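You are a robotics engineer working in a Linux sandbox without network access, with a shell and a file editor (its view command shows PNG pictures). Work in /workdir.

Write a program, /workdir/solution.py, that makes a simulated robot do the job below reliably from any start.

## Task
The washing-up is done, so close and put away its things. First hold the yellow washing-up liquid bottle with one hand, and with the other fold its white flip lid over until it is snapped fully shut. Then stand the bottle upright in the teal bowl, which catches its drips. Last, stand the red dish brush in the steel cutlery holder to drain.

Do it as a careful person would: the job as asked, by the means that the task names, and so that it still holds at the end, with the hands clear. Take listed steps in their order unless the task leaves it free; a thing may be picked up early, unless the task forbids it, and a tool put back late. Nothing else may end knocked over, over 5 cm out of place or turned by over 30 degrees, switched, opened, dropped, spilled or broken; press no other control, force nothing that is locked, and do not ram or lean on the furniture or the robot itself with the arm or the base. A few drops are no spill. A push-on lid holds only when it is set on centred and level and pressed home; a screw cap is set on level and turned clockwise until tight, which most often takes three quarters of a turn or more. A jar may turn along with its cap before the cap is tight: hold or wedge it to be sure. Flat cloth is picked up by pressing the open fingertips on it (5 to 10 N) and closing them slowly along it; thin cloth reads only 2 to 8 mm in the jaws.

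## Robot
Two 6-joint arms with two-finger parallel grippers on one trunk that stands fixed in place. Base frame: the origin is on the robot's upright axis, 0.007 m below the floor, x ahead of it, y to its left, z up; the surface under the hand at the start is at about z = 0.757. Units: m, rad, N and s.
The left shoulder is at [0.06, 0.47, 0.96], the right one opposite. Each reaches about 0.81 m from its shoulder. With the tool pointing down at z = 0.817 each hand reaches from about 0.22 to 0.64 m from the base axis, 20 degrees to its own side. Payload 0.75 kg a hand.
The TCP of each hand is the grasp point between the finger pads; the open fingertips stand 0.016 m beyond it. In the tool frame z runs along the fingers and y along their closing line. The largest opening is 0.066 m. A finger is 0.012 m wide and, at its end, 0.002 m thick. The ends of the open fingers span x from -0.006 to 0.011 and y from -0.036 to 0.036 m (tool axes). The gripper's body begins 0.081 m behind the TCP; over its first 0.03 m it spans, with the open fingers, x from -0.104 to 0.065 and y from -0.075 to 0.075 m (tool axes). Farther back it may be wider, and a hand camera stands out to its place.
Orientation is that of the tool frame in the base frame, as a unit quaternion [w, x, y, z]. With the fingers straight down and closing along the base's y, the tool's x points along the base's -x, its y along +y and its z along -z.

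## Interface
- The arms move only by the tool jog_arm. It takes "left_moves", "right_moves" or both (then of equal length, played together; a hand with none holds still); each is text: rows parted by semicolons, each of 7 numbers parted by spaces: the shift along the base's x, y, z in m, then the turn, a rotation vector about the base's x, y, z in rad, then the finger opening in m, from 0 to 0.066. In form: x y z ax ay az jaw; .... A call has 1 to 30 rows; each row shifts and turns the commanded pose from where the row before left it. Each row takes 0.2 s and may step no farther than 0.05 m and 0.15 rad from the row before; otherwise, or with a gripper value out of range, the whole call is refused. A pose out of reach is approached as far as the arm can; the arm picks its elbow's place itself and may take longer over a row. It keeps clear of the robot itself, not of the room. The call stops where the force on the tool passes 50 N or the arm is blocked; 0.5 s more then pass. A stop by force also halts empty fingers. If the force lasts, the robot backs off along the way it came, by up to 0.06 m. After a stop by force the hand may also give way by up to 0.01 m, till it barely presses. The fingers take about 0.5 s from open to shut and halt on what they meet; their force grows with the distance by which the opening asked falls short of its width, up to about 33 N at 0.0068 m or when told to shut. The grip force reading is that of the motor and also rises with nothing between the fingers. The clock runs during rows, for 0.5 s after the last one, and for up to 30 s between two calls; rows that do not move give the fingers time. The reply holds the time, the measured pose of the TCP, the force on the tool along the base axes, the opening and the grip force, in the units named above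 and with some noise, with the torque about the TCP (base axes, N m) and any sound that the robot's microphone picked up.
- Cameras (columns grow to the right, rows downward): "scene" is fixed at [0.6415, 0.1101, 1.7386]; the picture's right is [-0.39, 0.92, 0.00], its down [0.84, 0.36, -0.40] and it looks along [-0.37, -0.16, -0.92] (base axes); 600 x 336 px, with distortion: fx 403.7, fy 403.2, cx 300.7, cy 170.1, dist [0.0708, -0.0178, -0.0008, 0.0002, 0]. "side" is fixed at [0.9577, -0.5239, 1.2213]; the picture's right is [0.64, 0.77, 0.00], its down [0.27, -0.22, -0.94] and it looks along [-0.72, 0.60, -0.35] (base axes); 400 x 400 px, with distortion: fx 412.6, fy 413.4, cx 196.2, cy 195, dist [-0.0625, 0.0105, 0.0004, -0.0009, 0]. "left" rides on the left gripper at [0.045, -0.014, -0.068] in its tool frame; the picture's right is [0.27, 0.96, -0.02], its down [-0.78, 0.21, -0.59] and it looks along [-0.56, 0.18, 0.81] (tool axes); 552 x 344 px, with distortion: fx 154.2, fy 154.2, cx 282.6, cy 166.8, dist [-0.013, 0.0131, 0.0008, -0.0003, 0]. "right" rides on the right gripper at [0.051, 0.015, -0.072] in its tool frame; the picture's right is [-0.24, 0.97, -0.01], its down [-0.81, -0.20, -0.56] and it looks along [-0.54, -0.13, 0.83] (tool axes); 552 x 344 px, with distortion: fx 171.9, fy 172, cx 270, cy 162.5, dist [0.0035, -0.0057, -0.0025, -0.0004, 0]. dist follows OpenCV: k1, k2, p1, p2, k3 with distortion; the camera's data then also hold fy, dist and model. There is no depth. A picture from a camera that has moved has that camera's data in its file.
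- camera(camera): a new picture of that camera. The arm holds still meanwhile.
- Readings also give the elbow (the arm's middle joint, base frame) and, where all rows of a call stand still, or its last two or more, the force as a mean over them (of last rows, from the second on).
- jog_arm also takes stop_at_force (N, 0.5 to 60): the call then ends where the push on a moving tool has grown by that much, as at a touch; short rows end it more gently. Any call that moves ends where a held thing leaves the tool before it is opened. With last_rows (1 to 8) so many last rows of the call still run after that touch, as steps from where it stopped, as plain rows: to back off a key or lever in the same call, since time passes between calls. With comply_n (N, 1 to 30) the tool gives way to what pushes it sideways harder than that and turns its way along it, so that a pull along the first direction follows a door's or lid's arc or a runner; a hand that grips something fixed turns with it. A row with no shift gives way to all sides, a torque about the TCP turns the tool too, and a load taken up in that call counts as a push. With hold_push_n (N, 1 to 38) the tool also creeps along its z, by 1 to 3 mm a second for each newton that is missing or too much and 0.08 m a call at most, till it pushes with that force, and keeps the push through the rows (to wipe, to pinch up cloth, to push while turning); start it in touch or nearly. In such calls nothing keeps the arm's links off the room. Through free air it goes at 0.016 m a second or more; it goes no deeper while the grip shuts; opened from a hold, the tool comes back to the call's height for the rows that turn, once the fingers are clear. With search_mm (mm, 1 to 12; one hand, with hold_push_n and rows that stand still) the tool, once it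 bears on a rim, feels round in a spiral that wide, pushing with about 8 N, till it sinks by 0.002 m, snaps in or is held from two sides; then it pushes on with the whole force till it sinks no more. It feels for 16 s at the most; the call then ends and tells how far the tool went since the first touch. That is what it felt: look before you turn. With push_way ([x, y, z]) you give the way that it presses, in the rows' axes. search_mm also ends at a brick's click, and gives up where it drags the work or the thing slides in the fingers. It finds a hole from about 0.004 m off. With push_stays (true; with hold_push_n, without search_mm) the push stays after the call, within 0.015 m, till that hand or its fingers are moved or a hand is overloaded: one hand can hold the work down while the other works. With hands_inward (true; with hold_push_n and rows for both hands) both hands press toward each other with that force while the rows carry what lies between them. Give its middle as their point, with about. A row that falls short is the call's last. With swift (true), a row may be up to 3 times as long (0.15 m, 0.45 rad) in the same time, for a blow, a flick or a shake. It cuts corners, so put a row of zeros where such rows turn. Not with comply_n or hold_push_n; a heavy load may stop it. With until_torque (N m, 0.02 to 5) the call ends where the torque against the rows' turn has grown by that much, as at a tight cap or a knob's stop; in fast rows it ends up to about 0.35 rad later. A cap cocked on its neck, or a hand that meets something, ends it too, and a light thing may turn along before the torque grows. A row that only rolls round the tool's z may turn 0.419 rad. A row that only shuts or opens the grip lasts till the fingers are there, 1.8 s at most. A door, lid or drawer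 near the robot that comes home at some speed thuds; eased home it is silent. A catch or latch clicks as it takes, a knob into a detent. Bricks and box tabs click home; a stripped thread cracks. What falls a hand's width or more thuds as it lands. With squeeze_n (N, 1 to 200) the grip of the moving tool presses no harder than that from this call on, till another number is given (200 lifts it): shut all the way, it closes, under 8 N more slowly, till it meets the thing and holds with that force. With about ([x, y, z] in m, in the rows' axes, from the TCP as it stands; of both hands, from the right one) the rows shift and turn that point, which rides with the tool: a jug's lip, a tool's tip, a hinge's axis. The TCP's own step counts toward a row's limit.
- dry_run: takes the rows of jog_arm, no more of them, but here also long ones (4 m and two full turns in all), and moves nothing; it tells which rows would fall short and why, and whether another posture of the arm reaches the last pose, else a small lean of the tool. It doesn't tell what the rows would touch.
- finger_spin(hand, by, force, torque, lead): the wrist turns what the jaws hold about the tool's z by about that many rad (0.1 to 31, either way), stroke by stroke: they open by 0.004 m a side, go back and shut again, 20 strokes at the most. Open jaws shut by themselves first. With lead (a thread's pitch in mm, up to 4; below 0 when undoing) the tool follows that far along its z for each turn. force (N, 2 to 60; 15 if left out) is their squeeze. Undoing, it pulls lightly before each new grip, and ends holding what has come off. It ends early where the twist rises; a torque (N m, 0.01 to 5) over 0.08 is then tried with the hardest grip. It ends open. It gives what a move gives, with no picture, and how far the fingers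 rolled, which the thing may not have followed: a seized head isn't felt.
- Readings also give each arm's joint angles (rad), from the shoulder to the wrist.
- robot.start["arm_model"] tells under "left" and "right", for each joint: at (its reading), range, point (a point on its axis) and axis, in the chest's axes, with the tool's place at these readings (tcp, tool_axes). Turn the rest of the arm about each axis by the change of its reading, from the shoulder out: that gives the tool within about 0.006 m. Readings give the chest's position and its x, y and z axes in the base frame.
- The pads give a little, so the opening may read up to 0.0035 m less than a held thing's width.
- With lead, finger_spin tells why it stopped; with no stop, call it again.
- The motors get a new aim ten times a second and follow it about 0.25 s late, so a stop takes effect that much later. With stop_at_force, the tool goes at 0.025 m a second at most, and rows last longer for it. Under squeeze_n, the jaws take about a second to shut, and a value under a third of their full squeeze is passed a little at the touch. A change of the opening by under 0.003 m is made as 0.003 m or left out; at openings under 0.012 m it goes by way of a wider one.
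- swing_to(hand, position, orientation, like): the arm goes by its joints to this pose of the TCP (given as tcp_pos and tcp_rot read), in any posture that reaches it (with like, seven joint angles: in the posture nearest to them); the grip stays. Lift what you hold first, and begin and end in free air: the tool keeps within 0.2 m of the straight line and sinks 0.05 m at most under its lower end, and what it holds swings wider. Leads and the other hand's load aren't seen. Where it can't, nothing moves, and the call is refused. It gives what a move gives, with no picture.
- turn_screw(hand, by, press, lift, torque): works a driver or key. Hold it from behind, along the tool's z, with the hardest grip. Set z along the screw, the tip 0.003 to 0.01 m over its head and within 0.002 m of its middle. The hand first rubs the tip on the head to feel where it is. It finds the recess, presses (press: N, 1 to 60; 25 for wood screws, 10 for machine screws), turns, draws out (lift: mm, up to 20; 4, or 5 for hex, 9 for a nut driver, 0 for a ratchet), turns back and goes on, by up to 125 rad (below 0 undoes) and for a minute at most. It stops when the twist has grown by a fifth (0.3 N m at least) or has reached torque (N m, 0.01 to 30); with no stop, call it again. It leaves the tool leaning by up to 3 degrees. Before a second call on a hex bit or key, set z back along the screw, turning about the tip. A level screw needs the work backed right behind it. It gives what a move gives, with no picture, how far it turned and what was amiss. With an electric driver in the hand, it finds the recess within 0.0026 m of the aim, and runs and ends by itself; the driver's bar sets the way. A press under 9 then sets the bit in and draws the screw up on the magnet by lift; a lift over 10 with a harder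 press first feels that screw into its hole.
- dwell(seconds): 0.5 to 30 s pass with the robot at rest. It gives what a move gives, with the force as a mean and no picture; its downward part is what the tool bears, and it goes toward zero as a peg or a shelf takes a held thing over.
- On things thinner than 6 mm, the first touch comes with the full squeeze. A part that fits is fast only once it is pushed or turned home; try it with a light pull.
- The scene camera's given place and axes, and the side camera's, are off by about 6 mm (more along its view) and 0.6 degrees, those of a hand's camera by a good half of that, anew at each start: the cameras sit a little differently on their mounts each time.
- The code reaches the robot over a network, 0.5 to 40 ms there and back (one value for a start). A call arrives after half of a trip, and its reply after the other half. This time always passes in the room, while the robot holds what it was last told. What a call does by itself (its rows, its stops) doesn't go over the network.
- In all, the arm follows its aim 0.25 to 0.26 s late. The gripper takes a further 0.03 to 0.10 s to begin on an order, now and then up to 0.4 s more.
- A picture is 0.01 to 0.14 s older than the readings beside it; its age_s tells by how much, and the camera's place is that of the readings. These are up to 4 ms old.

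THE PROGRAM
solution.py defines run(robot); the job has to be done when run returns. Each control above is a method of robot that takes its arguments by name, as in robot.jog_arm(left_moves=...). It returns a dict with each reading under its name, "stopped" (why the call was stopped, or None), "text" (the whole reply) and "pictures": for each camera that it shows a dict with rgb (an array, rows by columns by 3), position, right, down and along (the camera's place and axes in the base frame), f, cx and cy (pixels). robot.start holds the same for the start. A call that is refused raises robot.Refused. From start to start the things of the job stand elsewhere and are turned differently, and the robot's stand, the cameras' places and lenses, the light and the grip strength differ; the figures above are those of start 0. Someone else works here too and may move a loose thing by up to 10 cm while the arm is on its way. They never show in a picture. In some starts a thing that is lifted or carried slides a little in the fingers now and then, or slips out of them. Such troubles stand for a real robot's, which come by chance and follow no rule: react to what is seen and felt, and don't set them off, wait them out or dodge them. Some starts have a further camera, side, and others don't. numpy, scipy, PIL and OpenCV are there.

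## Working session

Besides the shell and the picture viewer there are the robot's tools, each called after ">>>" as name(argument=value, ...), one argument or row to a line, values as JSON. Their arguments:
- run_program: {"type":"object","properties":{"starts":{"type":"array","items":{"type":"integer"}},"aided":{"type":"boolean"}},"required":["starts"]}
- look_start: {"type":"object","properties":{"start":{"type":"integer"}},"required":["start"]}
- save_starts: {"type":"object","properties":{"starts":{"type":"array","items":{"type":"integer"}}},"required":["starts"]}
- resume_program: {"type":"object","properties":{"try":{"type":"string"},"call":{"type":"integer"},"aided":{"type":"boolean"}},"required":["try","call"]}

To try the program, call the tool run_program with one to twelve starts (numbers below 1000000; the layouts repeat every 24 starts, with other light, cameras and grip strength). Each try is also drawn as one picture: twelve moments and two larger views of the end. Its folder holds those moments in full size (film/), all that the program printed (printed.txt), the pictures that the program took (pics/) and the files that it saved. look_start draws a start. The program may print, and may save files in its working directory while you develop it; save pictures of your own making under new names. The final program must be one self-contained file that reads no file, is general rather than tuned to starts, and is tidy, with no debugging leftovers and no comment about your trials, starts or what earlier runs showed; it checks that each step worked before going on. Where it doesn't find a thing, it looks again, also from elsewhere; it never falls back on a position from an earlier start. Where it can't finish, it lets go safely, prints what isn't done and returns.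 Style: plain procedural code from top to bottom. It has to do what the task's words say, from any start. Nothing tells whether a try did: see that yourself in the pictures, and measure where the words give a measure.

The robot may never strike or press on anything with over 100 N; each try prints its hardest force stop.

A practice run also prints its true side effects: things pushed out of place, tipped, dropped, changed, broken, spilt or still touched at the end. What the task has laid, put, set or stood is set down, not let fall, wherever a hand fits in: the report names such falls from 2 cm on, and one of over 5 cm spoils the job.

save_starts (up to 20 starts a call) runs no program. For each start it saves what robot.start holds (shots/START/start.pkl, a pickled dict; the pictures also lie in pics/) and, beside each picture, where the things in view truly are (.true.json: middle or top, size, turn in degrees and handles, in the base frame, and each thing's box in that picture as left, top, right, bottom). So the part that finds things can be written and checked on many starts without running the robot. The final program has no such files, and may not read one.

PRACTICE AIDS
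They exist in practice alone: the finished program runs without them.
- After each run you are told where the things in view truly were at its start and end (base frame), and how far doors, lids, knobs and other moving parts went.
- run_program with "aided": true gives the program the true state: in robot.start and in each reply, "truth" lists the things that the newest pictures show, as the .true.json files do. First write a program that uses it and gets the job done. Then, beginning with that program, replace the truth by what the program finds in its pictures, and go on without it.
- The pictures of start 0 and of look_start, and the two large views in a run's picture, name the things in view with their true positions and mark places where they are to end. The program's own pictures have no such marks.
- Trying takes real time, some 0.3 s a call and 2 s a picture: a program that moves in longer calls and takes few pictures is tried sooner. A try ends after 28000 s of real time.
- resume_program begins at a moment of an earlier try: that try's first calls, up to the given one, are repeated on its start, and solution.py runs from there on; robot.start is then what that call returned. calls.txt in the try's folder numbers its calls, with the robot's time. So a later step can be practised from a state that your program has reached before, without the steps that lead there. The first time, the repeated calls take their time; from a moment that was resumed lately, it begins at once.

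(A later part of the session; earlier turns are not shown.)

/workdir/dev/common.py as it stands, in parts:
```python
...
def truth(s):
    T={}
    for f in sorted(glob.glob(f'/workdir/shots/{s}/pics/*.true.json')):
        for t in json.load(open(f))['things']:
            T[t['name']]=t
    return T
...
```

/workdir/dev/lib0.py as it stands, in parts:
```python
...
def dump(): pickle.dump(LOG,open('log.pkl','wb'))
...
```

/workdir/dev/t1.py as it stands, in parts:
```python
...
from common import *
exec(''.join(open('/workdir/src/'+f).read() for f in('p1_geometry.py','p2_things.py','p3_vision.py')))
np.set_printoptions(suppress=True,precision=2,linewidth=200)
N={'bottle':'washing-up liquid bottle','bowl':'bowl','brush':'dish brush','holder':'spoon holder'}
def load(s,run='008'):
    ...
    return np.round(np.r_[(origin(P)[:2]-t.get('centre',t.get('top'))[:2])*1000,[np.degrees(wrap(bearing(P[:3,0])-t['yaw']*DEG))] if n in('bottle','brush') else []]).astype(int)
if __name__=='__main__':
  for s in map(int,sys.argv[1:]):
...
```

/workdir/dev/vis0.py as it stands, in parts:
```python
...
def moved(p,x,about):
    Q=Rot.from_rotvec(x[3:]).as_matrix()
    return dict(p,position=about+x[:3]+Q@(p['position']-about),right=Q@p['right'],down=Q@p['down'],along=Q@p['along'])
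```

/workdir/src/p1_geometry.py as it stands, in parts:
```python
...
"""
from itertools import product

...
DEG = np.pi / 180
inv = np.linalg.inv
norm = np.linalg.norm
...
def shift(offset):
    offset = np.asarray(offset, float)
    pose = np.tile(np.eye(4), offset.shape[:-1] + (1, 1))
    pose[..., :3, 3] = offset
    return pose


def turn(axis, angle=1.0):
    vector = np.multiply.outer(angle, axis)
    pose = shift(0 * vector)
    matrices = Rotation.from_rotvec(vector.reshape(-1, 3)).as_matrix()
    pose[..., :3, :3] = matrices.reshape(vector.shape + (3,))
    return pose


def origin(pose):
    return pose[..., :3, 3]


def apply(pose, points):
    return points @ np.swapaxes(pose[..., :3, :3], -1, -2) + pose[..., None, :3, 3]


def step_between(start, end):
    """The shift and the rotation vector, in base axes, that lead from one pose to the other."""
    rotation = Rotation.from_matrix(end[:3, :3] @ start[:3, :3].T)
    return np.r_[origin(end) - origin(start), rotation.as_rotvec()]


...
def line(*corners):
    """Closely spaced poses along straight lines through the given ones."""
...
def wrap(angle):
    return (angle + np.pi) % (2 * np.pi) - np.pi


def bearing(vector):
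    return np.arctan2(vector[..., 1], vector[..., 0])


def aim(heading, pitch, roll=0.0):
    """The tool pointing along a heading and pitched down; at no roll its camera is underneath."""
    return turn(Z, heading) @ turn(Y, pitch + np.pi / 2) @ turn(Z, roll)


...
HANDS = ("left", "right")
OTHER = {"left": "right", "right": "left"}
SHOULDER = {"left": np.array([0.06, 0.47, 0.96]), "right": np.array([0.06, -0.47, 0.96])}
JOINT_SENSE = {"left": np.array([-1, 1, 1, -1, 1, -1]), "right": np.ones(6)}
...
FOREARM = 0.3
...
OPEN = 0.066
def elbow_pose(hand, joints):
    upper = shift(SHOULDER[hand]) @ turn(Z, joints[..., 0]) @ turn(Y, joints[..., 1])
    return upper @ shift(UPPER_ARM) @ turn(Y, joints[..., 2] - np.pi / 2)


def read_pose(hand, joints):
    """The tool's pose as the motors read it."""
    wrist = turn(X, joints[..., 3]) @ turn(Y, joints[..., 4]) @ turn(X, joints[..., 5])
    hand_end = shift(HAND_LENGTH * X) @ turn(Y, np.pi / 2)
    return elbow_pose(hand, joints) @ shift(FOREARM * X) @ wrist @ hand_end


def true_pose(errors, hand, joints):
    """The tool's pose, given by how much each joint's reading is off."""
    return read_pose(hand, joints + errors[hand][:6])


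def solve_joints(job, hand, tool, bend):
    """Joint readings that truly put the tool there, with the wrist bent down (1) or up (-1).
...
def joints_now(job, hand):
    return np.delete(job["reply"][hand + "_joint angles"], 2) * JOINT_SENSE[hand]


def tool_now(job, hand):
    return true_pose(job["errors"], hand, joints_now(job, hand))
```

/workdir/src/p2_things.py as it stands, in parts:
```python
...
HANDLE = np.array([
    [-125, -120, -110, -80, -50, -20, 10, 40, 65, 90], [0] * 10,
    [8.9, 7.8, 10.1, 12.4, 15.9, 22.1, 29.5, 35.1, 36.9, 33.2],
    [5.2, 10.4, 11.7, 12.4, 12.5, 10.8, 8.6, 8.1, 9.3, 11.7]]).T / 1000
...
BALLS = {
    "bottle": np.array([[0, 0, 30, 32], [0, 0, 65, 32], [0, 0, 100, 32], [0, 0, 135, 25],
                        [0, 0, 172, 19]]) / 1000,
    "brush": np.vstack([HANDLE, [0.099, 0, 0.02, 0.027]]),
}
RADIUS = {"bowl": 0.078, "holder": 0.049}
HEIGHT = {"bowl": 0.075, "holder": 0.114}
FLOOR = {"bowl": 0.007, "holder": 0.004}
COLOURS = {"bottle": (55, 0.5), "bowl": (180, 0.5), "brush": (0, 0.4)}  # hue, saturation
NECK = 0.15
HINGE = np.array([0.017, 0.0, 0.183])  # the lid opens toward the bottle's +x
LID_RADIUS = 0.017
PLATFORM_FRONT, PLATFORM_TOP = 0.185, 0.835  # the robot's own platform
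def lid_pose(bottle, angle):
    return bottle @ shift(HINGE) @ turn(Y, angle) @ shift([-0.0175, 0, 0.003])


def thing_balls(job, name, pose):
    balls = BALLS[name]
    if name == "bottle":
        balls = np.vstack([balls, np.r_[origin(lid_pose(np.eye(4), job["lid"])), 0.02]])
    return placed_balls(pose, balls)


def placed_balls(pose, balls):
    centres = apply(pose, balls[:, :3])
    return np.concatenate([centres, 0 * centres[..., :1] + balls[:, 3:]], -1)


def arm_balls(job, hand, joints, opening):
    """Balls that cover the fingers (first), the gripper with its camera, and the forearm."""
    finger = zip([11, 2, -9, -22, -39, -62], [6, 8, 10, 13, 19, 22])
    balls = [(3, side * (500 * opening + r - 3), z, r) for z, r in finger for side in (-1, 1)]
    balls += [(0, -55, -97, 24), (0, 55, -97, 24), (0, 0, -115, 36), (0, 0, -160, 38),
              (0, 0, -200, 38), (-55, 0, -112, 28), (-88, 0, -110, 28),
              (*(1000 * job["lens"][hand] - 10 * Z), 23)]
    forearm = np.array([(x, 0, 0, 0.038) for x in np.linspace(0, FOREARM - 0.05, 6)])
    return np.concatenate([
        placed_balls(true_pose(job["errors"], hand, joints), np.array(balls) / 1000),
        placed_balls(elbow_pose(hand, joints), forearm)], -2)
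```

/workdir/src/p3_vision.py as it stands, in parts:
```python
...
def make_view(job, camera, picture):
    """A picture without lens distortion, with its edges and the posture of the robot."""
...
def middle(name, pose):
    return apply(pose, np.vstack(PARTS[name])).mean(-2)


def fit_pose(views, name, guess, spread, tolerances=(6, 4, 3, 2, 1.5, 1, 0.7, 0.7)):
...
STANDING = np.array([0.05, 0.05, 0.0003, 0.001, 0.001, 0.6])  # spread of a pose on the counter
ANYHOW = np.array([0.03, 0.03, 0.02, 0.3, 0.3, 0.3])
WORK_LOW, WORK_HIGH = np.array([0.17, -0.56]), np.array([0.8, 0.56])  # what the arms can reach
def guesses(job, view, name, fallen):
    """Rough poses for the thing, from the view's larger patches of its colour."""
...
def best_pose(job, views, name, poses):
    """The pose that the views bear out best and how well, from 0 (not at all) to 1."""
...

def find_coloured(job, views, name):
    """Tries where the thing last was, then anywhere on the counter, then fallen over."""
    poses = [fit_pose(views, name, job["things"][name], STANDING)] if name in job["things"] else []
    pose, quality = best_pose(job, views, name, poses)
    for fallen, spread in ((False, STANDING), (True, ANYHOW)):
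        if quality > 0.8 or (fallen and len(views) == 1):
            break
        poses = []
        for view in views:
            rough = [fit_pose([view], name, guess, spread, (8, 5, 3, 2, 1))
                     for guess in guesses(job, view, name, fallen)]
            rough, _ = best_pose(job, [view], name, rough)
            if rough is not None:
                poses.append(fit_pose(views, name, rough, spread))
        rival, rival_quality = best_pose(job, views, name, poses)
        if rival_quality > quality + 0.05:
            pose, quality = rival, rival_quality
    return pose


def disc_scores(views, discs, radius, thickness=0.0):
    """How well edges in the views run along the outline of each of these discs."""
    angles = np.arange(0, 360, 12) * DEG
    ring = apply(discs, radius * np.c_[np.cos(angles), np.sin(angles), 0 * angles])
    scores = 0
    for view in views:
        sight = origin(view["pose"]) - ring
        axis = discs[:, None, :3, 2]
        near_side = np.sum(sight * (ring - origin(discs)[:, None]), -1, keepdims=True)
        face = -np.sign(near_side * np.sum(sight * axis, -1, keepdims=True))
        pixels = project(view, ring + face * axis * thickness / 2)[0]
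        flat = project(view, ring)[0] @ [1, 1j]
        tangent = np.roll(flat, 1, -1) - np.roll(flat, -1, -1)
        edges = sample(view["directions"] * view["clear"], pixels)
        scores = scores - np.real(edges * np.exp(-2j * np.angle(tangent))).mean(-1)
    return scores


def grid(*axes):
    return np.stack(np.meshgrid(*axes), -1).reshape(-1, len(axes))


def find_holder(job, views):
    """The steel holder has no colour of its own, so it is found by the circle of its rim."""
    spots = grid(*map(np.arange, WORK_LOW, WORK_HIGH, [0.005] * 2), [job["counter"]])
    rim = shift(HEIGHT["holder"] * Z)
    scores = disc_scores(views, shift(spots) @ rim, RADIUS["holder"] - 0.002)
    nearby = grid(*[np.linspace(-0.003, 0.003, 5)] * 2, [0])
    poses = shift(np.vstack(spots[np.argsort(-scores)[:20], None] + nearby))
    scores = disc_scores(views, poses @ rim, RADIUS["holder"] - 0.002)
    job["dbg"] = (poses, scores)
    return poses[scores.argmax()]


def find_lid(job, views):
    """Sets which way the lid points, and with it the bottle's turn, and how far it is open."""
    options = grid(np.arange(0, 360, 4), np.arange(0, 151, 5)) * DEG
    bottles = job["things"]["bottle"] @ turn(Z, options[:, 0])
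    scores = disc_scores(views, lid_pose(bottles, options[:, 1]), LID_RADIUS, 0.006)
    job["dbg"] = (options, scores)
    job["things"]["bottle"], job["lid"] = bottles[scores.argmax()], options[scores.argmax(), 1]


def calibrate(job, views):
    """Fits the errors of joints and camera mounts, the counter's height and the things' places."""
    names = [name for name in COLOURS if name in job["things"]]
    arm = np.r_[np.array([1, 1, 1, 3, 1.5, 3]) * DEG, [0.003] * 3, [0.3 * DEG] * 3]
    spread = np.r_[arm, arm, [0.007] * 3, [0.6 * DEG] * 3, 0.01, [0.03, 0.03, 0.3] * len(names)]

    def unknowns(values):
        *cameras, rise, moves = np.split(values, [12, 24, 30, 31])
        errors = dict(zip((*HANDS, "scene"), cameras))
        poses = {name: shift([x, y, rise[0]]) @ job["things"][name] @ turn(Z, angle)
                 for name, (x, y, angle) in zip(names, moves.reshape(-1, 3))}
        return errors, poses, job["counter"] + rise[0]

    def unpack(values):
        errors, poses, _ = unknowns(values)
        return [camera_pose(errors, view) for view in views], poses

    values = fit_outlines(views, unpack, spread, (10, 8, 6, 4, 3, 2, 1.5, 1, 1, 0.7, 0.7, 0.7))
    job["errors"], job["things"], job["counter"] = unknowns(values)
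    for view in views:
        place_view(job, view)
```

View /workdir/pics/a.png

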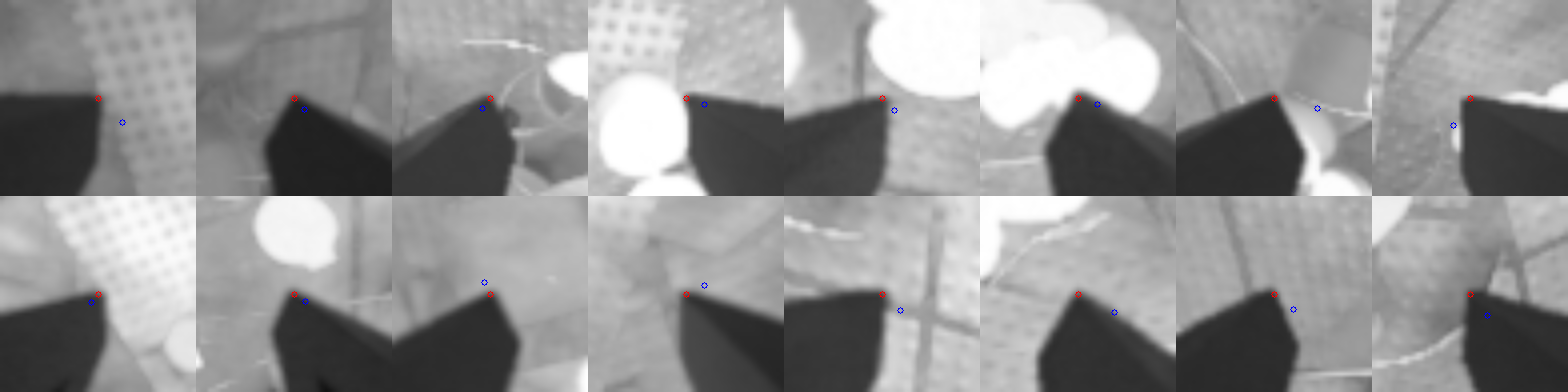

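```bash
cd /workdir/src; python - <<'E'
s=open('p2_things.py').read()
a=s.index('def arm_balls')
s=s[:a]+'''def hand_balls(job, hand, tool, opening):
    """Balls that cover the fingers, the gripper's body, the wrist and the camera."""
    finger = zip([11, 2, -9, -22, -39, -62], [6, 8, 10, 13, 19, 22])
    balls = [(3, side * (500 * opening + r - 3), z, r) for z, r in finger for side in (-1, 1)]
    balls += [(0, -55, -97, 24), (0, 55, -97, 24), (0, 0, -115, 36), (0, 0, -160, 38),
              (0, 0, -200, 38), (-55, 0, -112, 28), (-88, 0, -110, 28),
              (*(1000 * job["lens"][hand] - 10 * Z), 23)]
    return placed_balls(tool, np.array(balls) / 1000)


def arm_balls(job, hand, joints, opening):
    forearm = np.array([(x, 0, 0, 0.038) for x in np.linspace(0, FOREARM - 0.05, 6)])
    return np.concatenate([hand_balls(job, hand, true_pose(job["errors"], hand, joints), opening),
                           placed_balls(elbow_pose(hand, joints), forearm)], -2)


def put_away_poses(job, name, headings, lean=22 * DEG):
    """The bottle upright in the bowl, or the brush leaning head up in the holder."""
    home = HOME[name]
    floor = shift(origin(job["things"][home]) + FLOOR[home] * Z) @ turn(Z, headings)
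    if name == "bottle":
        return floor
    chord = HANDLE[6] - HANDLE[0]
    raised = turn(Y, np.arctan2(chord[2], chord[0]) - np.pi / 2 + lean) @ shift(-HANDLE[0, :3])
    return floor @ shift([-np.tan(lean) * HEIGHT[home] / 2, 0, 0.002]) @ raised


'''
s=s.replace('FLOOR = {','HOME = {"bottle": "bowl", "brush": "holder"}\nFLOOR = {')
open('p2_things.py','w').write(s)

s=open('p3_vision.py').read()
a=s.index('def find_coloured'); b=s.index('def disc_scores')
s=s[:a]+'''def candidates(job, views, name):
    """Lists of fitted poses for the thing, the likeliest explanations first."""
    if job["held"] and job["held"]["name"] == name:
        tool, grip = tool_now(job, job["held"]["hand"]), job["held"]["grip"]
        for twists in ([0], [-50, -30, -15, 15, 30, 50]):
            yield [fit_pose(views, name, tool @ turn(Y, twist * DEG) @ inv(grip), IN_HAND)
                   for twist in twists]
        return
    last = [job["things"][name]] if name in job["things"] else []
    yield [fit_pose(views, name, pose, STANDING) for pose in last]
    yield search(job, views, name, fallen=False)
    if job["calibrated"] and name in HOME:
        yield [fit_pose(views, name, pose, ANYHOW) for pose in last]
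        if HOME[name] in job["things"]:
            yield [fit_pose(views, name, pose, ANYHOW)
                   for pose in put_away_poses(job, name, np.arange(0, 360, 30) * DEG, 33 * DEG)]
        yield search(job, views, name, fallen=True)


def search(job, views, name, fallen):
    """Takes the best fit of each single view and fits it to all the views."""
    spread, poses = ANYHOW if fallen else STANDING, []
    for view in views:
        fits = [fit_pose([view], name, guess, spread, (8, 5, 3, 2, 1))
                for guess in guesses(job, view, name, fallen)]
        pose, _ = best_pose(job, [view], name, fits)
        if pose is not None:
            poses.append(fit_pose(views, name, pose, spread))
    return poses


def find_coloured(job, views, name):
    found, quality = None, 0.55
    for poses in candidates(job, views, name):
        rival, rival_quality = best_pose(job, views, name, poses)
        if rival_quality > quality + 0.05:
            found, quality = rival, rival_quality
        if quality > 0.87:
            break
    return found


'''+s[b:]
a=s.index('def find_holder'); b=s.index('def calibrate')
s=s[:a]+'''def find_holder(job, views):
    """The steel holder has no colour of its own, so it is found by the circle of its rim."""
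    def scores(spots):
        rims = disc_scores(views, shift(spots + HEIGHT["holder"] * Z), RADIUS["holder"] - 0.002)
        if "holder" in job["things"]:
            rims += 0.4 * (norm(spots - origin(job["things"]["holder"]), axis=1) < 0.008)
        return rims

    coarse = grid(*map(np.arange, WORK_LOW, WORK_HIGH, [0.005] * 2), [job["counter"]])
    nearby = grid(*[np.linspace(-0.003, 0.003, 5)] * 2, [0])
    fine = np.vstack(coarse[np.argsort(-scores(coarse))[:20], None] + nearby)
    marks = scores(fine)
    return shift(fine[marks.argmax()]) if marks.max() > 0.6 + 0.35 * len(views) else None


def find_lid(job, views):
    """Sets which way the lid points, and with it the bottle's turn, and how far it is open."""
    twists, angles = grid(np.arange(-180, 180, 4), np.arange(0, 151, 5)).T * DEG
    bottles = job["things"]["bottle"] @ turn(Z, twists)
    change = np.minimum(abs(twists) + abs(angles - job["lid"]), 1)
    best = np.argmax(disc_scores(views, lid_pose(bottles, angles), LID_RADIUS, 0.006) - change / 2)
    job["things"]["bottle"], job["lid"] = bottles[best], angles[best]


def find_things(job, views, names):
    """Updates the poses of these things and returns the names of those that were not found."""
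    missing = []
    for name in names:
        pose = find_holder(job, views) if name == "holder" else find_coloured(job, views, name)
        if pose is None:
            missing.append(name)
        else:
            job["things"][name] = pose
    return missing


'''+s[b:]
s=s.replace('ANYHOW = np','IN_HAND = np.array([0.01, 0.01, 0.01, 0.1, 0.1, 0.1])\nANYHOW = np')
open('p3_vision.py','w').write(s)
E
cat > p4_planning.py <<'E'
# ---------------------------------------------------------------- planning

WORK_MIDDLE = np.array([0.42, 0.0, 0.82])  # where both hands reach well
JAW = {"bottle": OPEN, "brush": 0.045}  # the opening with which a thing is approached
MARGINS = (0.02, 0.008)  # room to leave around things: ample if possible, else tight


def headroom(job, balls, ignored, margin):
    """How far each ball is above the counter, the platform or the thing that stands below it."""
    columns = [(*SHOULDER[hand][:2], 0.09, 1.0) for hand in HANDS]
    for name, pose in job["things"].items():
        if name in RADIUS:
            columns.append((*origin(pose)[:2], RADIUS[name], origin(pose)[2] + HEIGHT[name]))
        elif name != ignored:
            columns += [(x, y, r, z + r) for x, y, z, r in thing_balls(job, name, pose)]
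    x, y, z, radius = np.moveaxis(balls, -1, 0)
    ground = np.where(x - radius < PLATFORM_FRONT + margin, PLATFORM_TOP + margin, job["counter"])
    for column_x, column_y, width, top in columns:
        over = np.hypot(x - column_x, y - column_y) < radius + width + margin
        ground = np.maximum(ground, over * (top + margin))
    return z - radius - ground


def gap_between(balls, others):
    """For each set of balls, the least gap to the other balls."""
    distances = norm(balls[..., None, :3] - others[:, :3], axis=-1)
    return (distances - balls[..., 3:] - others[:, 3]).min((-2, -1))


def resting_arm(job, hand):
    return arm_balls(job, hand, joints_now(job, hand), job["jaw"][hand])


def postures(job, plan, tools):
    """The joints for these tool poses and how awkward each is (infinite where it can't be).

    A plan names the hand, the bend of its wrist, its opening, the thing that it may touch and
    the margin to keep from all else.
    """
    joints, possible = solve_joints(job, plan["hand"], tools, plan["bend"])
    ahead, sideways, upward = np.moveaxis(tools[..., :3, 2], -1, 0)
    possible &= abs(joints[..., 4]) > 0.22  # a straight wrist can't follow a path
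    possible &= (ahead > 0.25) | (upward < -0.6)  # a low wrist stays on the robot's side
    balls = arm_balls(job, plan["hand"], joints[possible], plan["jaw"])
    possible[possible] = ((headroom(job, balls, plan["name"], plan["margin"]).min(-1) > 0)
                          & (gap_between(balls, resting_arm(job, OTHER[plan["hand"]])) > 0))
    cost = (1.5 * sideways**2 + 3 * np.maximum(-ahead, 0)
            + 4 * np.maximum(0.45 - abs(joints[..., 4]), 0)
            + np.sum(np.maximum(abs(joints[..., [3, 5]]) - 1.5, 0), -1) / 2
            + 2 * np.maximum(abs(joints[..., 2] - 1.55) - 1, 0))
    return joints, np.where(possible, cost, np.inf)


def can_follow(job, plan, path):
    joints, cost = postures(job, plan, path)
    return np.isfinite(cost).all() and abs(np.diff(joints, axis=0)).max() < 0.35


def way_in(tool):
    """Corners of the way to a grip: down from above, then forward along the fingers."""
    behind = tool @ shift(-0.07 * Z)
    return shift(0.07 * Z) @ behind, behind, tool


def grips(name):
    """Tool poses in the thing's own frame, each with how much less it is to be preferred."""
    if name == "bottle":
        heading, pitch = grid(np.arange(0, 360, 8), [0, 10, 18]).T * DEG
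        poses = shift(NECK * Z) @ aim(heading, pitch) @ shift([-0.003, 0, 0.002])
        return poses, 3 * abs(pitch - 10 * DEG)
    end, tilt, lean, shallow = grid([0, 180], np.arange(-30, 31, 15), np.arange(0, 360, 15), [0, 1]).T
    poses = (shift(HANDLE[7, :3]) @ turn(X, lean * DEG) @ aim(end * DEG, (90 + tilt) * DEG)
             @ shift(np.outer(shallow, -0.008 * Z) - 0.003 * X))
    return poses, abs(tilt) / 40 + abs(np.sin(2 * lean * DEG)) + shallow


def plan_grips(job, name, margin):
    """Yields every way in which a hand can take the thing where it is."""
    poses, costs = grips(name)
    tools = job["things"][name] @ poses
    for hand, bend in product(HANDS, (1, -1)):
        plan = {"hand": hand, "bend": bend, "name": name, "jaw": JAW[name], "margin": margin}
        joints, awkward = postures(job, plan, tools)
        for i in np.flatnonzero(np.isfinite(awkward)):
            if can_follow(job, plan, line(*way_in(tools[i]))):
                yield {**plan, "grip": poses[i], "joints": joints[i], "cost": costs[i] + awkward[i]}


def carrying_path(job, plan, goal):
    """Tool poses that lift the thing no higher than needed and end above the goal."""
    name, grip = plan["name"], plan["grip"]
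    tools = line(job["things"][name] @ grip, goal @ grip)
    balls = np.concatenate([thing_balls(job, name, tools @ inv(grip)),
                            hand_balls(job, plan["hand"], tools, plan["jaw"])], 1)
    needed = np.maximum(0.012 - headroom(job, balls, name, 0.018).min(1), 0)
    needed = np.minimum(np.maximum.accumulate(needed), np.maximum.accumulate(needed[::-1])[::-1])
    apart = abs(np.subtract.outer(*[np.arange(len(tools))] * 2))
    lift = np.max(needed - 0.02 * np.maximum(apart - 1, 0), 1)
    lifted = shift(np.outer(lift, Z)) @ tools
    return np.concatenate([line(tools[0], lifted[0]), lifted[1:]])


def plan_carrying(job, plans, goals, goal_costs):
    """The easiest pair of a grip and a goal for which the whole way is free, or None."""
    options = []
    for plan in plans:
        joints, awkward = postures(job, plan, goals @ plan["grip"])
        costs = plan["cost"] + goal_costs + awkward + 0.2 * abs(joints - plan["joints"]).sum(1)
        options += [(costs[i], plan, goals[i]) for i in np.flatnonzero(np.isfinite(costs))]
    for _, plan, goal in sorted(options, key=lambda option: option[0])[:1000]:
        path = carrying_path(job, plan, goal)
        down_and_out = line(path[-1], *way_in(goal @ plan["grip"])[::-1])
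        if can_follow(job, plan, np.concatenate([path, down_and_out])):
            return {**plan, "goal": goal, "path": path}
    return None


def plan_transfer(job, name, goals, goal_costs):
    for margin in MARGINS:
        plan = plan_carrying(job, plan_grips(job, name, margin), goals, goal_costs)
        if plan:
            return plan
    return None


def folding_way(bottle, slant, pitch):
    """Corners for the shut fingertips: in under the open lid and with it round the hinge."""
    angles = np.array([45, -3, -5, 20, 50, 80, 110, 135, 145]) * DEG
    radii = np.array([110, 70, 40, 30, 28, 28, 28, 30, 32]) / 1000
    tips = HINGE + np.c_[radii * np.cos(angles), 0 * radii, radii * np.sin(angles)]
    return bottle @ shift(tips) @ aim(np.pi + slant, pitch) @ shift([-0.003, 0, -0.012])


def plan_pushes(job, hand):
    """Yields the ways in which this hand can fold the lid, with all that its arm sweeps."""
    for slant, pitch in grid([0, -12, 12, -24, 24, -35, 35, -45, 45], [48, 38]) * DEG:
        plan = {"hand": hand, "bend": 1, "name": "bottle", "jaw": 0.0, "margin": MARGINS[0]}
        path = line(*folding_way(job["things"]["bottle"], slant, pitch))
        if can_follow(job, plan, path):
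            joints, awkward = postures(job, plan, path)
            yield {**plan, "angles": (slant, pitch), "cost": awkward.max() / 2 + 3 * slant**2 - pitch,
                   "sweep": np.vstack(arm_balls(job, hand, joints[::2], 0.0))}


def plan_folding(job):
    """A hold for one hand and a push for the other that keep clear of each other, or None."""
    pushes = {hand: list(plan_pushes(job, hand)) for hand in HANDS}
    for margin in MARGINS:
        pairs = [(hold, push) for hold in plan_grips(job, "bottle", margin)
                 for push in pushes[OTHER[hold["hand"]]]]
        for hold, push in sorted(pairs, key=lambda pair: pair[0]["cost"] + pair[1]["cost"]):
            if gap_between(arm_balls(job, hold["hand"], hold["joints"], 0.03), push["sweep"]) > 0.015:
                return hold, push
    return None


def handier_poses(job, name):
    """Free places on the counter near the thing, rated by reach and by where an open lid points."""
    place = np.r_[middle(name, job["things"][name])[:2], job["counter"]]
    length, swerve, heading = grid([0, 0.04, 0.08, 0.14], [-45, 0, 45], np.arange(0, 360, 15)).T
    inward = turn(Z, bearing(WORK_MIDDLE - place) + swerve * DEG)[:, :3, 0]
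    poses = shift(place + length[:, None] * inward) @ turn(Z, heading * DEG)
    to_shoulders = np.array([SHOULDER[hand] - origin(poses) for hand in HANDS])
    costs = 20 * length + 60 * np.maximum(norm(to_shoulders[..., :2], axis=-1).max(0) - 0.68, 0)
    if not job["shut"]:
        costs += 5 * np.maximum(abs(wrap(bearing(to_shoulders) - heading * DEG)).min(0), 15 * DEG)
    free = headroom(job, thing_balls(job, name, poses), name, 0.012).min(1) > -0.01
    free &= (length > 0) | (swerve == 0)
    return poses[free], costs[free]


E
cat > p5_moving.py <<'E'
# ---------------------------------------------------------------- moving

# Friction makes each joint trail its command by about this much, so commands lead by as much.
FRICTION_LAG = np.array([0.18, 0.8, 0.4, 0.22, 0.22, 0.1]) * DEG


def command(job, control, **arguments):
    job["reply"] = getattr(job["robot"], control)(**arguments)
    job["clicked"] |= "click" in str(job["reply"].get("heard"))
    if job["reply"]["stopped"]:
        raise RuntimeError(f"the arm stopped: {job['reply']['stopped']}")


def jog(job, hand, steps, **options):
    rows = (" ".join(f"{value:.5f}" for value in (*step, job["jaw"][hand])) for step in steps)
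    command(job, "jog_arm", **{hand + "_moves": "; ".join(rows)}, **options)


def set_jaw(job, hand, opening, squeeze=200):
    job["jaw"][hand] = opening
    jog(job, hand, np.zeros((2, 6)), squeeze_n=squeeze)


def bend_now(job, hand):
    return np.sign(joints_now(job, hand)[4] + job["errors"][hand][4])


def move(job, hand, *corners):
    """Moves the tool along straight lines through these true poses."""
    path = line(tool_now(job, hand), *corners)[1:]
    path, _ = solve_joints(job, hand, path, bend_now(job, hand))
    for first in range(0, len(path), 30):
        targets = np.vstack([joints_now(job, hand), path[first:first + 30]])
        leads = [job["lead"][hand]]
        for change in np.diff(targets, axis=0):
            leads.append(np.clip(leads[-1] + 8 * change, -FRICTION_LAG, FRICTION_LAG))
        job["lead"][hand] = leads[-1]
        poses = read_pose(hand, targets + leads)
        jog(job, hand, map(step_between, poses, poses[1:]))


def move_exactly(job, hand, *corners):
    move(job, hand, *corners)
    for _ in range(3):
        if distance_between(tool_now(job, hand), corners[-1]) > 0.002:
            move(job, hand, corners[-1])


def distance_between(pose, other):
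    return norm(origin(pose) - origin(other))


def swing(job, hand, goal):
    """Takes the empty hand to these joint readings, leaning the arm back on the way if need be."""
    def room(route):
        path = np.vstack([np.linspace(a, b, 16)[2:-1] for a, b in zip([start] + route, route)])
        balls = arm_balls(job, hand, path, job["jaw"][hand])
        return min(headroom(job, balls, None, 0.02).min(),
                   gap_between(balls, resting_arm(job, OTHER[hand])).min(), 0.01)

    start, back = joints_now(job, hand), np.array([0, -0.3, 0, 0, 0, 0])
    routes = [goal], [start + back, goal], [goal + back, goal], [start + back, goal + back, goal]
    for joints in max(routes, key=room):
        pose = read_pose(hand, joints)
        job["lead"][hand] = np.clip(job["lead"][hand] + joints - joints_now(job, hand),
                                    -FRICTION_LAG, FRICTION_LAG)
        command(job, "swing_to", hand=hand, position=origin(pose).tolist(),
                orientation=np.roll(Rotation.from_matrix(pose[:3, :3]).as_quat(), 1).tolist(),
                like=np.insert(joints * JOINT_SENSE[hand], 2, 0).tolist())


def back_away(job, hand):
    """Draws a hand that is down among the things back along its fingers and up."""
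    tool = tool_now(job, hand)
    rise = job["counter"] + 0.24 - origin(tool)[2]
    for back, up in ((0.07, rise), (0.07, 0.07), (0.04, rise), (0.07, 0), (0, rise), (0.04, 0)):
        corners = tool @ shift(-back * Z), shift(up * Z) @ tool @ shift(-back * Z)
        joints, possible = solve_joints(job, hand, line(tool, *corners), bend_now(job, hand))
        if rise > 0 and possible[2:].all() and abs(np.diff(joints, axis=0)).max() < 0.35:
            move(job, hand, *corners)
            return


def stand_back(job, hand, point=WORK_MIDDLE):
    """Folds the arm up near its shoulder, out of the way, with its camera on the point."""
    back_away(job, hand)
    sight = point - SHOULDER[hand]
    pitch = np.arctan2(0.15 - sight[2], norm(sight[:2]) - 0.17) + 15 * DEG
    swing(job, hand, np.array([bearing(sight), -0.86, 2.33, 0, np.clip(pitch, 0.5, 1.4) + 0.1, 0]))


# ---------------------------------------------------------------- looking

def take_views(job, *cameras):
    command(job, "dwell", seconds=0.5)
    pictures = [job["robot"].camera(camera=camera)["pictures"][camera] for camera in cameras]
    return [make_view(job, camera, picture) for camera, picture in zip(cameras, pictures)]


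def take_in(job, views, needed):
    """Updates all things from the views, for any of them may have been moved."""
    missing = find_things(job, views, ("holder", *COLOURS))
    if "bottle" not in missing and not job["shut"]:
        find_lid(job, views)
    held = job["held"]
    if held and held["name"] not in missing:
        held["grip"] = inv(job["things"][held["name"]]) @ tool_now(job, held["hand"])
    for name in needed:
        if name in missing:
            raise RuntimeError(f"the {name} is not to be seen")


def look(job, *needed):
    take_in(job, take_views(job, "scene", *HANDS), needed)


def survey(job, needed):
    """Looks the counter over from many sides, each time from somewhat different places."""
    centre = WORK_MIDDLE + [-0.02, 0.05, -0.09][job["surveys"] % 3] * Y
    job["surveys"] += 1
    for hand in HANDS:
        stand_back(job, hand, centre)
    views = take_views(job, "scene", *HANDS)
    for hand in HANDS:
        facing = shift(centre) @ turn(Z, bearing(centre - SHOULDER[hand]))
        for back, up, *angles in ((0.15, 0.27, 0, 80, 60), (0.12, 0.23, 30, 55, 0),
                                  (0.12, 0.23, -30, 55, 0), (0.15, 0.27, 0, 80, -60)):
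            tool = facing @ shift([-back, 0, up]) @ aim(*np.radians(angles))
            swing(job, hand, solve_joints(job, hand, tool, 1)[0])
            views += take_views(job, hand)
        stand_back(job, hand, centre)
    if not job["calibrated"]:
        missing = COLOURS
        for view in views:
            missing = find_things(job, [view], missing)
        calibrate(job, views)
        qualities = [best_pose(job, views, name, [pose])[1] for name, pose in job["things"].items()]
        if len(qualities) < 2 or min(qualities) < 0.75:
            job["things"] = {}
            raise RuntimeError("the pictures do not agree with each other")
        job["calibrated"] = True
    take_in(job, views, needed)


E
cat > p6_task.py <<'E'
# ---------------------------------------------------------------- handling things

SQUEEZE = {"bottle": 12, "brush": 200}  # N; the bottle is soft
GRIPPED_WIDTH = {"bottle": (0.015, 0.045), "brush": (0.006, 0.032)}


def still_held(job):
    narrowest, widest = GRIPPED_WIDTH[job["held"]["name"]]
    return narrowest < job["reply"][job["held"]["hand"] + "_opening"] < widest


def check_grip(job):
    held = job["held"]
    job["things"][held["name"]] = tool_now(job, held["hand"]) @ inv(held["grip"])
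    if not still_held(job):
        raise RuntimeError(f"the {held['name']} is not in the fingers")


def take(job, plan):
    """Grips the thing as planned, looking again on the way. False if things have been moved."""
    hand, name = plan["hand"], plan["name"]
    stand_back(job, OTHER[hand], middle(name, job["things"][name]))
    set_jaw(job, hand, plan["jaw"])
    above, _, planned = way_in(job["things"][name] @ plan["grip"])
    swing(job, hand, solve_joints(job, hand, above, plan["bend"])[0])
    for short in ([0.07, 0.04], [0.0]):
        look(job, name)
        tool = job["things"][name] @ plan["grip"]
        corners = tool @ shift(np.outer(short, -Z))
        balls = hand_balls(job, hand, line(tool_now(job, hand), *corners), plan["jaw"])
        if (norm(step_between(planned, tool) / np.repeat([0.015, 0.3], 3)) > 1
                or headroom(job, balls, name, 0).min() < -0.005):
            stand_back(job, hand, middle(name, job["things"][name]))
            return False
        move_exactly(job, hand, *corners)
    job["held"] = {**plan, "taken from": job["things"][name], "margin": 0.005, "cost": 0}
    set_jaw(job, hand, 0.0, SQUEEZE[name])
    check_grip(job)
    return True


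def carry(job, goals, goal_costs=0):
    """Brings the held thing above the easiest of the goals and returns that goal."""
    held = job["held"]
    check_grip(job)
    plan = plan_carrying(job, [{**held, "joints": joints_now(job, held["hand"])}], goals, goal_costs)
    if not plan:
        raise RuntimeError(f"there is no free way for the {held['name']}")
    move_exactly(job, held["hand"], *plan["path"][1:])
    check_grip(job)
    return plan["goal"]


def lower(job, goal):
    """Lowers the held thing to the goal, and a little farther so that it surely stands."""
    hand, tool = job["held"]["hand"], goal @ job["held"]["grip"]
    move_exactly(job, hand, shift(0.008 * Z) @ tool)
    move(job, hand, shift(0.003 * Z) @ tool, shift(-0.002 * Z) @ tool)
    check_grip(job)


def release(job):
    hand, name = job["held"]["hand"], job["held"]["name"]
    job["held"] = None
    set_jaw(job, hand, min(job["reply"][hand + "_opening"] + 0.008, OPEN), SQUEEZE[name])
    set_jaw(job, hand, max(job["jaw"][hand], JAW[name]))
    stand_back(job, hand, middle(name, job["things"][name]))


def set_down(job, goal):
    lower(job, carry(job, goal[None]))
    job["things"][job["held"]["name"]] = goal
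    release(job)


def make_handier(job, name):
    """Stands, turns or shifts the thing on the counter so that the next step becomes possible."""
    plan = plan_transfer(job, name, *handier_poses(job, name))
    if not plan:
        raise RuntimeError(f"no hand can take the {name} where it is")
    if take(job, plan):
        set_down(job, plan["goal"])


def free_hands(job):
    """Puts a thing that is still held back where it came from and takes both hands away."""
    if job["held"] and still_held(job):
        with suppress(RuntimeError, job["robot"].Refused):
            set_down(job, job["held"]["taken from"])
    if job["held"]:
        release(job)
    for hand in HANDS:
        stand_back(job, hand)
        set_jaw(job, hand, OPEN)


# ---------------------------------------------------------------- the steps of the job

def is_upright(pose):
    return pose[2, 2] > np.cos(8 * DEG)


def is_put_away(job, name):
    pose, home = job["things"][name], job["things"][HOME[name]]
    foot, top = apply(inv(home) @ pose, BALLS[name][[0, -1], :3])
    inside = norm(foot[:2]) < 0.05 and foot[2] < 0.05 and top[2] > HEIGHT[HOME[name]]
    return inside and (name == "brush" or is_upright(pose))


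def fold_lid(job, push):
    """Folds the lid of the held bottle over and presses it, ever harder, until it clicks."""
    hand = push["hand"]
    set_jaw(job, hand, 0.0)
    start = folding_way(job["things"]["bottle"], *push["angles"])[0]
    swing(job, hand, solve_joints(job, hand, start, push["bend"])[0])
    look(job, "bottle")
    way = folding_way(job["things"]["bottle"], *push["angles"])
    job["clicked"] = False
    move_exactly(job, hand, way[1])
    for corner in way[2:]:
        move(job, hand, corner)
    presses = 0
    while not job["clicked"] and presses < 9 and norm(job["reply"][hand + "_force"]) < 42:
        move(job, hand, shift(-0.01 * Z) @ way[-1])
        presses += 1
    move(job, hand, shift((0.03 + 0.007 * presses) * Z) @ way[-1])
    move(job, hand, way[0])
    job["lid"] = 0.0
    look(job)
    stand_back(job, hand)
    set_jaw(job, hand, OPEN)


def shut_lid(job):
    for _ in range(6):
        plans = plan_folding(job) if is_upright(job["things"]["bottle"]) else None
        if not plans:
            make_handier(job, "bottle")
        elif take(job, plans[0]):
            seen_shut = job["lid"] < 15 * DEG
            fold_lid(job, plans[1])
            job["shut"] = job["lid"] < 15 * DEG and (job["clicked"] or seen_shut)
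            job["things"]["bottle"] = job["held"]["taken from"]
            release(job)
            if job["shut"]:
                return
            raise RuntimeError("the lid has not snapped shut")
        look(job, "bottle")
    raise RuntimeError("the lid cannot be reached")


def stand_in_home(job, name, goal):
    """Carries the held thing over its home, aims by sight and sets it down in there."""
    for _ in range(4):
        carry(job, goal[None])
        look(job, name, HOME[name])
        before = goal
        goals = put_away_poses(job, name, HEADINGS)
        goal = carry(job, goals, norm(goals - before, axis=(1, 2)))
        if distance_between(before, goal) < 0.015:
            lower(job, goal)
            look(job, name)
            if is_put_away(job, name):
                job["things"][name] = goal
                release(job)
                return
    raise RuntimeError(f"the {name} does not go into the {HOME[name]}")


HEADINGS = np.arange(0, 360, 10) * DEG


def put_away(job, name):
    for _ in range(5):
        look(job, name, HOME[name])
        if is_put_away(job, name):
            return
        plan = plan_transfer(job, name, put_away_poses(job, name, HEADINGS), 0)
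        if not plan:
            make_handier(job, name)
        elif take(job, plan):
            stand_in_home(job, name, plan["goal"])
    raise RuntimeError(f"the {name} does not stay in the {HOME[name]}")


def new_job(robot):
    job = {"robot": robot, "reply": robot.start, "held": None, "things": {},
           "errors": {"left": np.zeros(12), "right": np.zeros(12), "scene": np.zeros(6)},
           "counter": 0.75, "calibrated": False, "surveys": 0,
           "lid": 145 * DEG, "clicked": False, "shut": False,
           "jaw": dict.fromkeys(HANDS, OPEN), "lead": dict.fromkeys(HANDS, np.zeros(6)), "lens": {}}
    for hand in HANDS:
        camera = shift(robot.start["pictures"][hand]["position"])
        job["lens"][hand] = origin(inv(tool_now(job, hand)) @ camera)
    return job


def run(robot):
    job = new_job(robot)
    undone = ["shut the lid", "stand the bottle in the bowl", "stand the brush in the holder"]
    done = 0
    for attempt in range(8):
        try:
            if attempt:
                free_hands(job)
            survey(job, ["bottle"])
            if not job["shut"]:
                shut_lid(job)
            done = 1
            put_away(job, "bottle")
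            done = 2
            put_away(job, "brush")
            if is_put_away(job, "bottle"):
                print("Done: the lid is shut, the bottle is in the bowl, the brush is in the holder.")
                return
        except (RuntimeError, robot.Refused) as trouble:
            print("Trouble:", trouble)
    with suppress(RuntimeError, robot.Refused):
        free_hands(job)
    print("Not done:", "; ".join(undone[done:]))
E
sed -i 's/^from itertools import product/from contextlib import suppress\nfrom itertools import product/' p1_geometry.py
cat > ../dev/trace.py <<'E'


# ---- development trace
import pickle, time, traceback
_OUT=open('trace.txt','w'); _N={'bottle':'washing-up liquid bottle','bowl':'bowl','brush':'dish brush','holder':'spoon holder'}; _S={'pics':[],'looks':[],'truth':{}}
def _p(*a): print(*a,file=_OUT,flush=True)
def _mm(v): return str(np.round(np.asarray(v)*1000).astype(int).tolist()).replace(' ','')
def _wrap(name,after):
    f=globals()[name]
    def g(*a,**k):
        try: r=f(*a,**k)
        except Exception as e:
            if name in('command','take_in'): after(None,*a,**k); _p('  !!',name,e)
            raise
        after(r,*a,**k); return r
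    globals()[name]=g
def _cmd(r,job,control,**k):
    r=job['reply']; ex={k:v for k,v in r.items() if not k.startswith(('left_','right_','chest')) and 'joints allow' not in k and k not in('t','text','pictures','truth','arm_model','stopped') and v is not None and 'mean' not in k}
    if ex: _p('  *',r['t'],control,str(ex)[:150])
def _move(r,job,hand,*c):
    s=step_between(c[-1],tool_now(job,hand)); r=job['reply']
    _p('  move',r['t'],hand[0],len(c),_mm(origin(c[-1])),'e',_mm(s[:3]),'r%.1f'%(norm(s[3:])/DEG),'F',_mm(np.array(r[hand+'_force'])/1000),'o',r[hand+'_opening'],'q',np.round(joints_now(job,hand)[3:],2))
def _view(r,job,camera,picture): _S['pics'].append((camera,picture,{k:v for k,v in job['reply'].items() if k not in('pictures','text')}))
_ti=take_in
def take_in(job,views,needed):
    import copy
    _S['looks'].append((copy.deepcopy({k:v for k,v in job.items() if k not in('robot','reply')}),_S['pics'][-len(views):],needed)); _S['t0']=time.process_time()
    return _ti(job,views,needed)
def _take_in(r,job,views,needed):
    dt=time.process_time()-_S['t0']; T=_S['truth']; o=[]
    for n,P in job['things'].items():
        t=T.get(_N[n]); c=apply(P,np.array([[0,0,{'bottle':.09,'brush':.02,'bowl':.007,'holder':.004}[n]]]))[0]
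        q=best_pose(job,views,n,[P])[1] if n in COLOURS else disc_scores(views,(P@shift(.114*Z))[None],.047)[0]
        o.append(n[:3]+(('e'+_mm(c-t.get('centre',t.get('top')))) if t else _mm(c))+('y%d t%d'%(bearing(P[:3,0])/DEG,np.arccos(min(P[2,2],1))/DEG) if n in BALLS else '')+' q%.2f'%q)
    l=T.get('flip lid'); _S['truth']={}
    _p('LOOK',len(_S['looks'])-1,job['reply']['t'],*o,'lid %d'%round(job['lid']/DEG),'(%d y%d)'%(l['now'],np.degrees(np.arctan2(-l['axis'][0],l['axis'][1]))) if l else '','%.1fs'%dt)
def _plan(p): return p and '%s b%d m%s c%.1f'%(p['hand'],p['bend'],p['margin'],p['cost'])+(' ang%s'%np.round(np.degrees(p['angles'])) if 'angles' in p else ' q%s'%np.round(p['joints'],1))
_wrap('command',_cmd); _wrap('move',_move); _wrap('make_view',_view); _wrap('take_in',_take_in)
_wrap('swing',lambda r,job,hand,g:_p('  swing',job['reply']['t'],hand[0],_mm(origin(tool_now(job,hand))),'dq%.1f'%(abs(joints_now(job,hand)-g).max()/DEG)))
_wrap('set_jaw',lambda r,job,hand,o,*a:_p('  jaw',hand[0],round(o,3),job['reply'][hand+'_opening'],job['reply'][hand+'_finger_force']))
_wrap('plan_transfer',lambda r,job,n,*a:_p('PLAN',n,_plan(r),r and _mm(origin(r['goal']))+'y%d'%(bearing(r['goal'][:3,0])/DEG)))
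_wrap('plan_folding',lambda r,job:_p('FOLD',r and [_plan(p) for p in r]))
_wrap('calibrate',lambda r,job,views:_p('CAL',job['counter'].round(4),[(n,round(float(best_pose(job,views,n,[p])[1]),2)) for n,p in job['things'].items()]))
_run=run
class _Spy:
    def __init__(s,r): s._r=r
    def __getattr__(s,k): return getattr(s._r,k)
    def camera(s,**k):
        r=s._r.camera(**k); _S['truth'].update({t['name']:t for t in r.get('truth') or []}); return r
def run(robot):
    try: _run(_Spy(robot))
    except Exception: traceback.print_exc(limit=-3,file=_OUT); print('CRASH',traceback.format_exc(limit=-2))
    _OUT.flush(); pickle.dump((_S['looks'],_S['pics'][:11]),open('looks.pkl','wb'))
E
cat > ../dev/mk.sh <<'E'
cd /workdir; cat src/p?_*.py > dev/clean.py; if [ "$1" = clean ]; then cp dev/clean.py solution.py; else cat dev/clean.py dev/trace.py > solution.py; fi; wc -l dev/clean.py
E
sh ../dev/mk.sh; cd ../dev; cat > t7.py <<'E'
import sys,time
from common import *
from clean import *
np.set_printoptions(suppress=True,precision=1,linewidth=200)
N={'bottle':'washing-up liquid bottle','bowl':'bowl','brush':'dish brush','holder':'spoon holder'}
class R: pass
def mkjob(s):
    r=R(); r.start=start(s); job=new_job(r); T=truth(s); z=T[N['bowl']]['top'][2]-0.007; job['counter']=z
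    job['things']={n:shift(T[N[n]].get('centre',T[N[n]].get('top'))[:2]+[z])@turn(Z,T[N[n]]['yaw']*DEG) for n in N}
    job['reply']=dict(job['reply'])
    for h in HANDS: job['reply'][h+'_joint angles']=np.insert(np.array([bearing(WORK_MIDDLE-SHOULDER[h]),-.86,2.33,0,.9,0])*JOINT_SENSE[h],2,0)
    return job
def d(T): return '%d/%d'%(bearing(T[:3,2])/DEG,-np.arcsin(T[2,2])/DEG)
def sim(job):
    o=[]
    for k in range(4):
        p=plan_folding(job) if is_upright(job['things']['bottle']) else None
        if p: o.append('fold %s%s %s sl%s'%(p[0]['hand'][0],'*'*(p[0]['margin']<.01),d(job['things']['bottle']@p[0]['grip']),np.degrees(p[1]['angles']).round())); break
        p=plan_transfer(job,'bottle',*handier_poses(job,'bottle'))
        if not p: o.append('NOTURN'); break
        st=step_between(job['things']['bottle'],p['goal']); o.append('turn %s %d %dmm'%(p['hand'][0],st[5]/DEG,norm(st[:3])*1000)); job['things']['bottle']=p['goal']
    else: o.append('NOFOLD')
    job['shut']=True; job['lid']=0
    for n in('bottle','brush'):
      for k in range(3):
        p=plan_transfer(job,n,put_away_poses(job,n,HEADINGS),0)
        if p: o.append('| %s%s %s>%s'%(p['hand'][0],'*'*(p['margin']<.01),d(job['things'][n]@p['grip']),d(p['goal']@p['grip']))+(' q%s>%s'%(p['joints'][3:],postures(job,p,(p['goal']@p['grip'])[None])[0][0,3:]) if n=='brush' else '')); job['things'][n]=p['goal']; break
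        p=plan_transfer(job,n,*handier_poses(job,n))
        if not p: o.append('| NO '+n); break
        o.append('| shift'); job['things'][n]=p['goal']
      else: o.append('NO '+n)
    return ' '.join(o)
if __name__=='__main__':
  for s in range(int(sys.argv[1]),24,2):
    t0=time.time(); job=mkjob(s); print(s,sim(job),'%.0fs'%(time.time()-t0))
E
export OMP_NUM_THREADS=1; (python t7.py 0 > o1 2>&1 &  python t7.py 1 > o2 2>&1; wait); cat o1 o2
```

```text
1135 dev/clean.py
0 turn r -80 0mm fold l -10/9 sl[ 0. 48.] | l -18/9>12/9 | r 84/90>-10/30 q[-0.   0.9 -0.5]>[-1.5  0.8  2.2] 2s
2 fold l -39/0 sl[12. 48.] | r 0/9>19/9 | r -180/44>-9/21 q[ 0.6  1.6 -0.8]>[-1.5  1.1 -1.3] 1s
4 fold l -4/9 sl[-12.  48.] | l -12/18>5/18 | r* 97/90>-10/30 q[-0.   0.8 -0.7]>[-1.4  0.9 -0.9] 1s
6 turn r -15 80mm fold r 30/9 sl[-12.  48.] | r -9/9>5/9 | r* -4/74>-27/29 q[-0.3  0.9 -0.1]>[-1.5  1.   2.1] 1s
8 fold l 2/9 sl[-24.  48.] | l -5/9>15/9 | r 147/56>90/40 q[ 0.7  1.1 -0.8]>[0.9 0.8 1.4] 1s
10 fold r 2/9 sl[12. 38.] | l -12/9>12/9 | r -173/59>-13/26 q[ 0.4  1.2 -1. ]>[-1.5  1.  -1.2] 0s
12 fold l -59/10 sl[ 0. 48.] | l -3/10>2/10 | r 87/90>-10/30 q[-0.   0.9 -0.7]>[-1.4  0.8 -1.3] 1s
14 fold l -10/9 sl[-35.  48.] | l -10/9>12/9 | r -87/74>-10/45 q[-0.2  1.1 -0.5]>[-1.   0.5  1.4] 1s
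16 fold l -24/9 sl[12. 48.] | l -8/9>9/9 | r -46/68>-10/44 q[-0.4  1.  -0.2]>[-1.   0.8  1.5] 1s
18 fold l -27/9 sl[12. 48.] | r -4/9>7/9 | r -94/74>-19/45 q[-0.2  0.9 -0.6]>[-1.1  0.5  1.5] 1s
20 fold r -1/9 sl[12. 48.] | l -8/9>12/9 | r 84/90>-10/30 q[-0.   0.9 -0.5]>[-1.4  0.8 -1.2] 1s
22 fold r 20/9 sl[ 0. 48.] | l -19/9>14/9 | r -85/74>0/45 q[-0.2  1.  -0.5]>[-1.2  0.5  1.6] 1s
1 fold r 27/9 sl[-12.  48.] | l -12/9>5/9 | l 177/74>-32/29 q[-0.2  1.1  0.7]>[1.1 0.6 1.9] 1s
3 fold l -19/9 sl[12. 48.] | l -11/9>12/9 | r 102/90>-19/30 q[-0.   1.3 -0.7]>[-1.3  1.   2. ] 1s
5 fold r 56/9 sl[ 0. 48.] | r -7/10>19/10 | r 80/89>-10/30 q[-0.   0.9 -0.5]>[-1.3  0.8  1.8] 1s
7 fold l -28/9 sl[12. 48.] | l -13/18>9/18 | r 96/90>-20/30 q[-0.   0.9 -0.7]>[-1.4  0.9 -1. ] 1s
9 fold l -2/9 sl[-12.  38.] | l -9/9>12/9 | r 38/90>-10/30 q[0.  1.1 0.3]>[-1.3  0.8  1.9] 1s
11 fold r 1/9 sl[24. 48.] | l -6/18>1/18 | r 2/74>-10/45 q[-0.3  0.7  1.2]>[-1.   0.8 -1.4] 1s
13 fold r 64/10 sl[-12.  48.] | l 7/10>19/10 | r -125/68>10/44 q[ 0.1  1.5 -0.7]>[-1.   0.6  1.6] 1s
15 fold r 28/9 sl[-12.  48.] | l -3/9>3/9 | r 51/90>-19/30 q[0.  1.1 0.1]>[-1.3  1.   2.2] 1s
17 fold r 35/9 sl[ 0. 48.] | l -19/18>2/18 | r 94/89>-19/30 q[-0.   0.8 -0.6]>[-1.4  1.   2.3] 1s
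19 turn l 99 39mm fold r 9/9 sl[ 0. 48.] | l 0/9>5/9 | r -79/74>0/45 q[-0.2  1.1 -0.6]>[-1.   0.6  1.5] 1s
21 turn r -94 0mm fold l -9/9 sl[ 0. 48.] | l -8/18>-3/18 | r 103/90>-10/30 q[-0.   0.7 -0.9]>[-1.6  0.8 -0.9] 1s
23 turn r 68 80mm fold r 24/9 sl[ 0. 48.] | l -22/9>12/9 | r 84/90>-10/30 q[-0.   0.8 -0.5]>[-1.5  0.7  2. ] 1s
```

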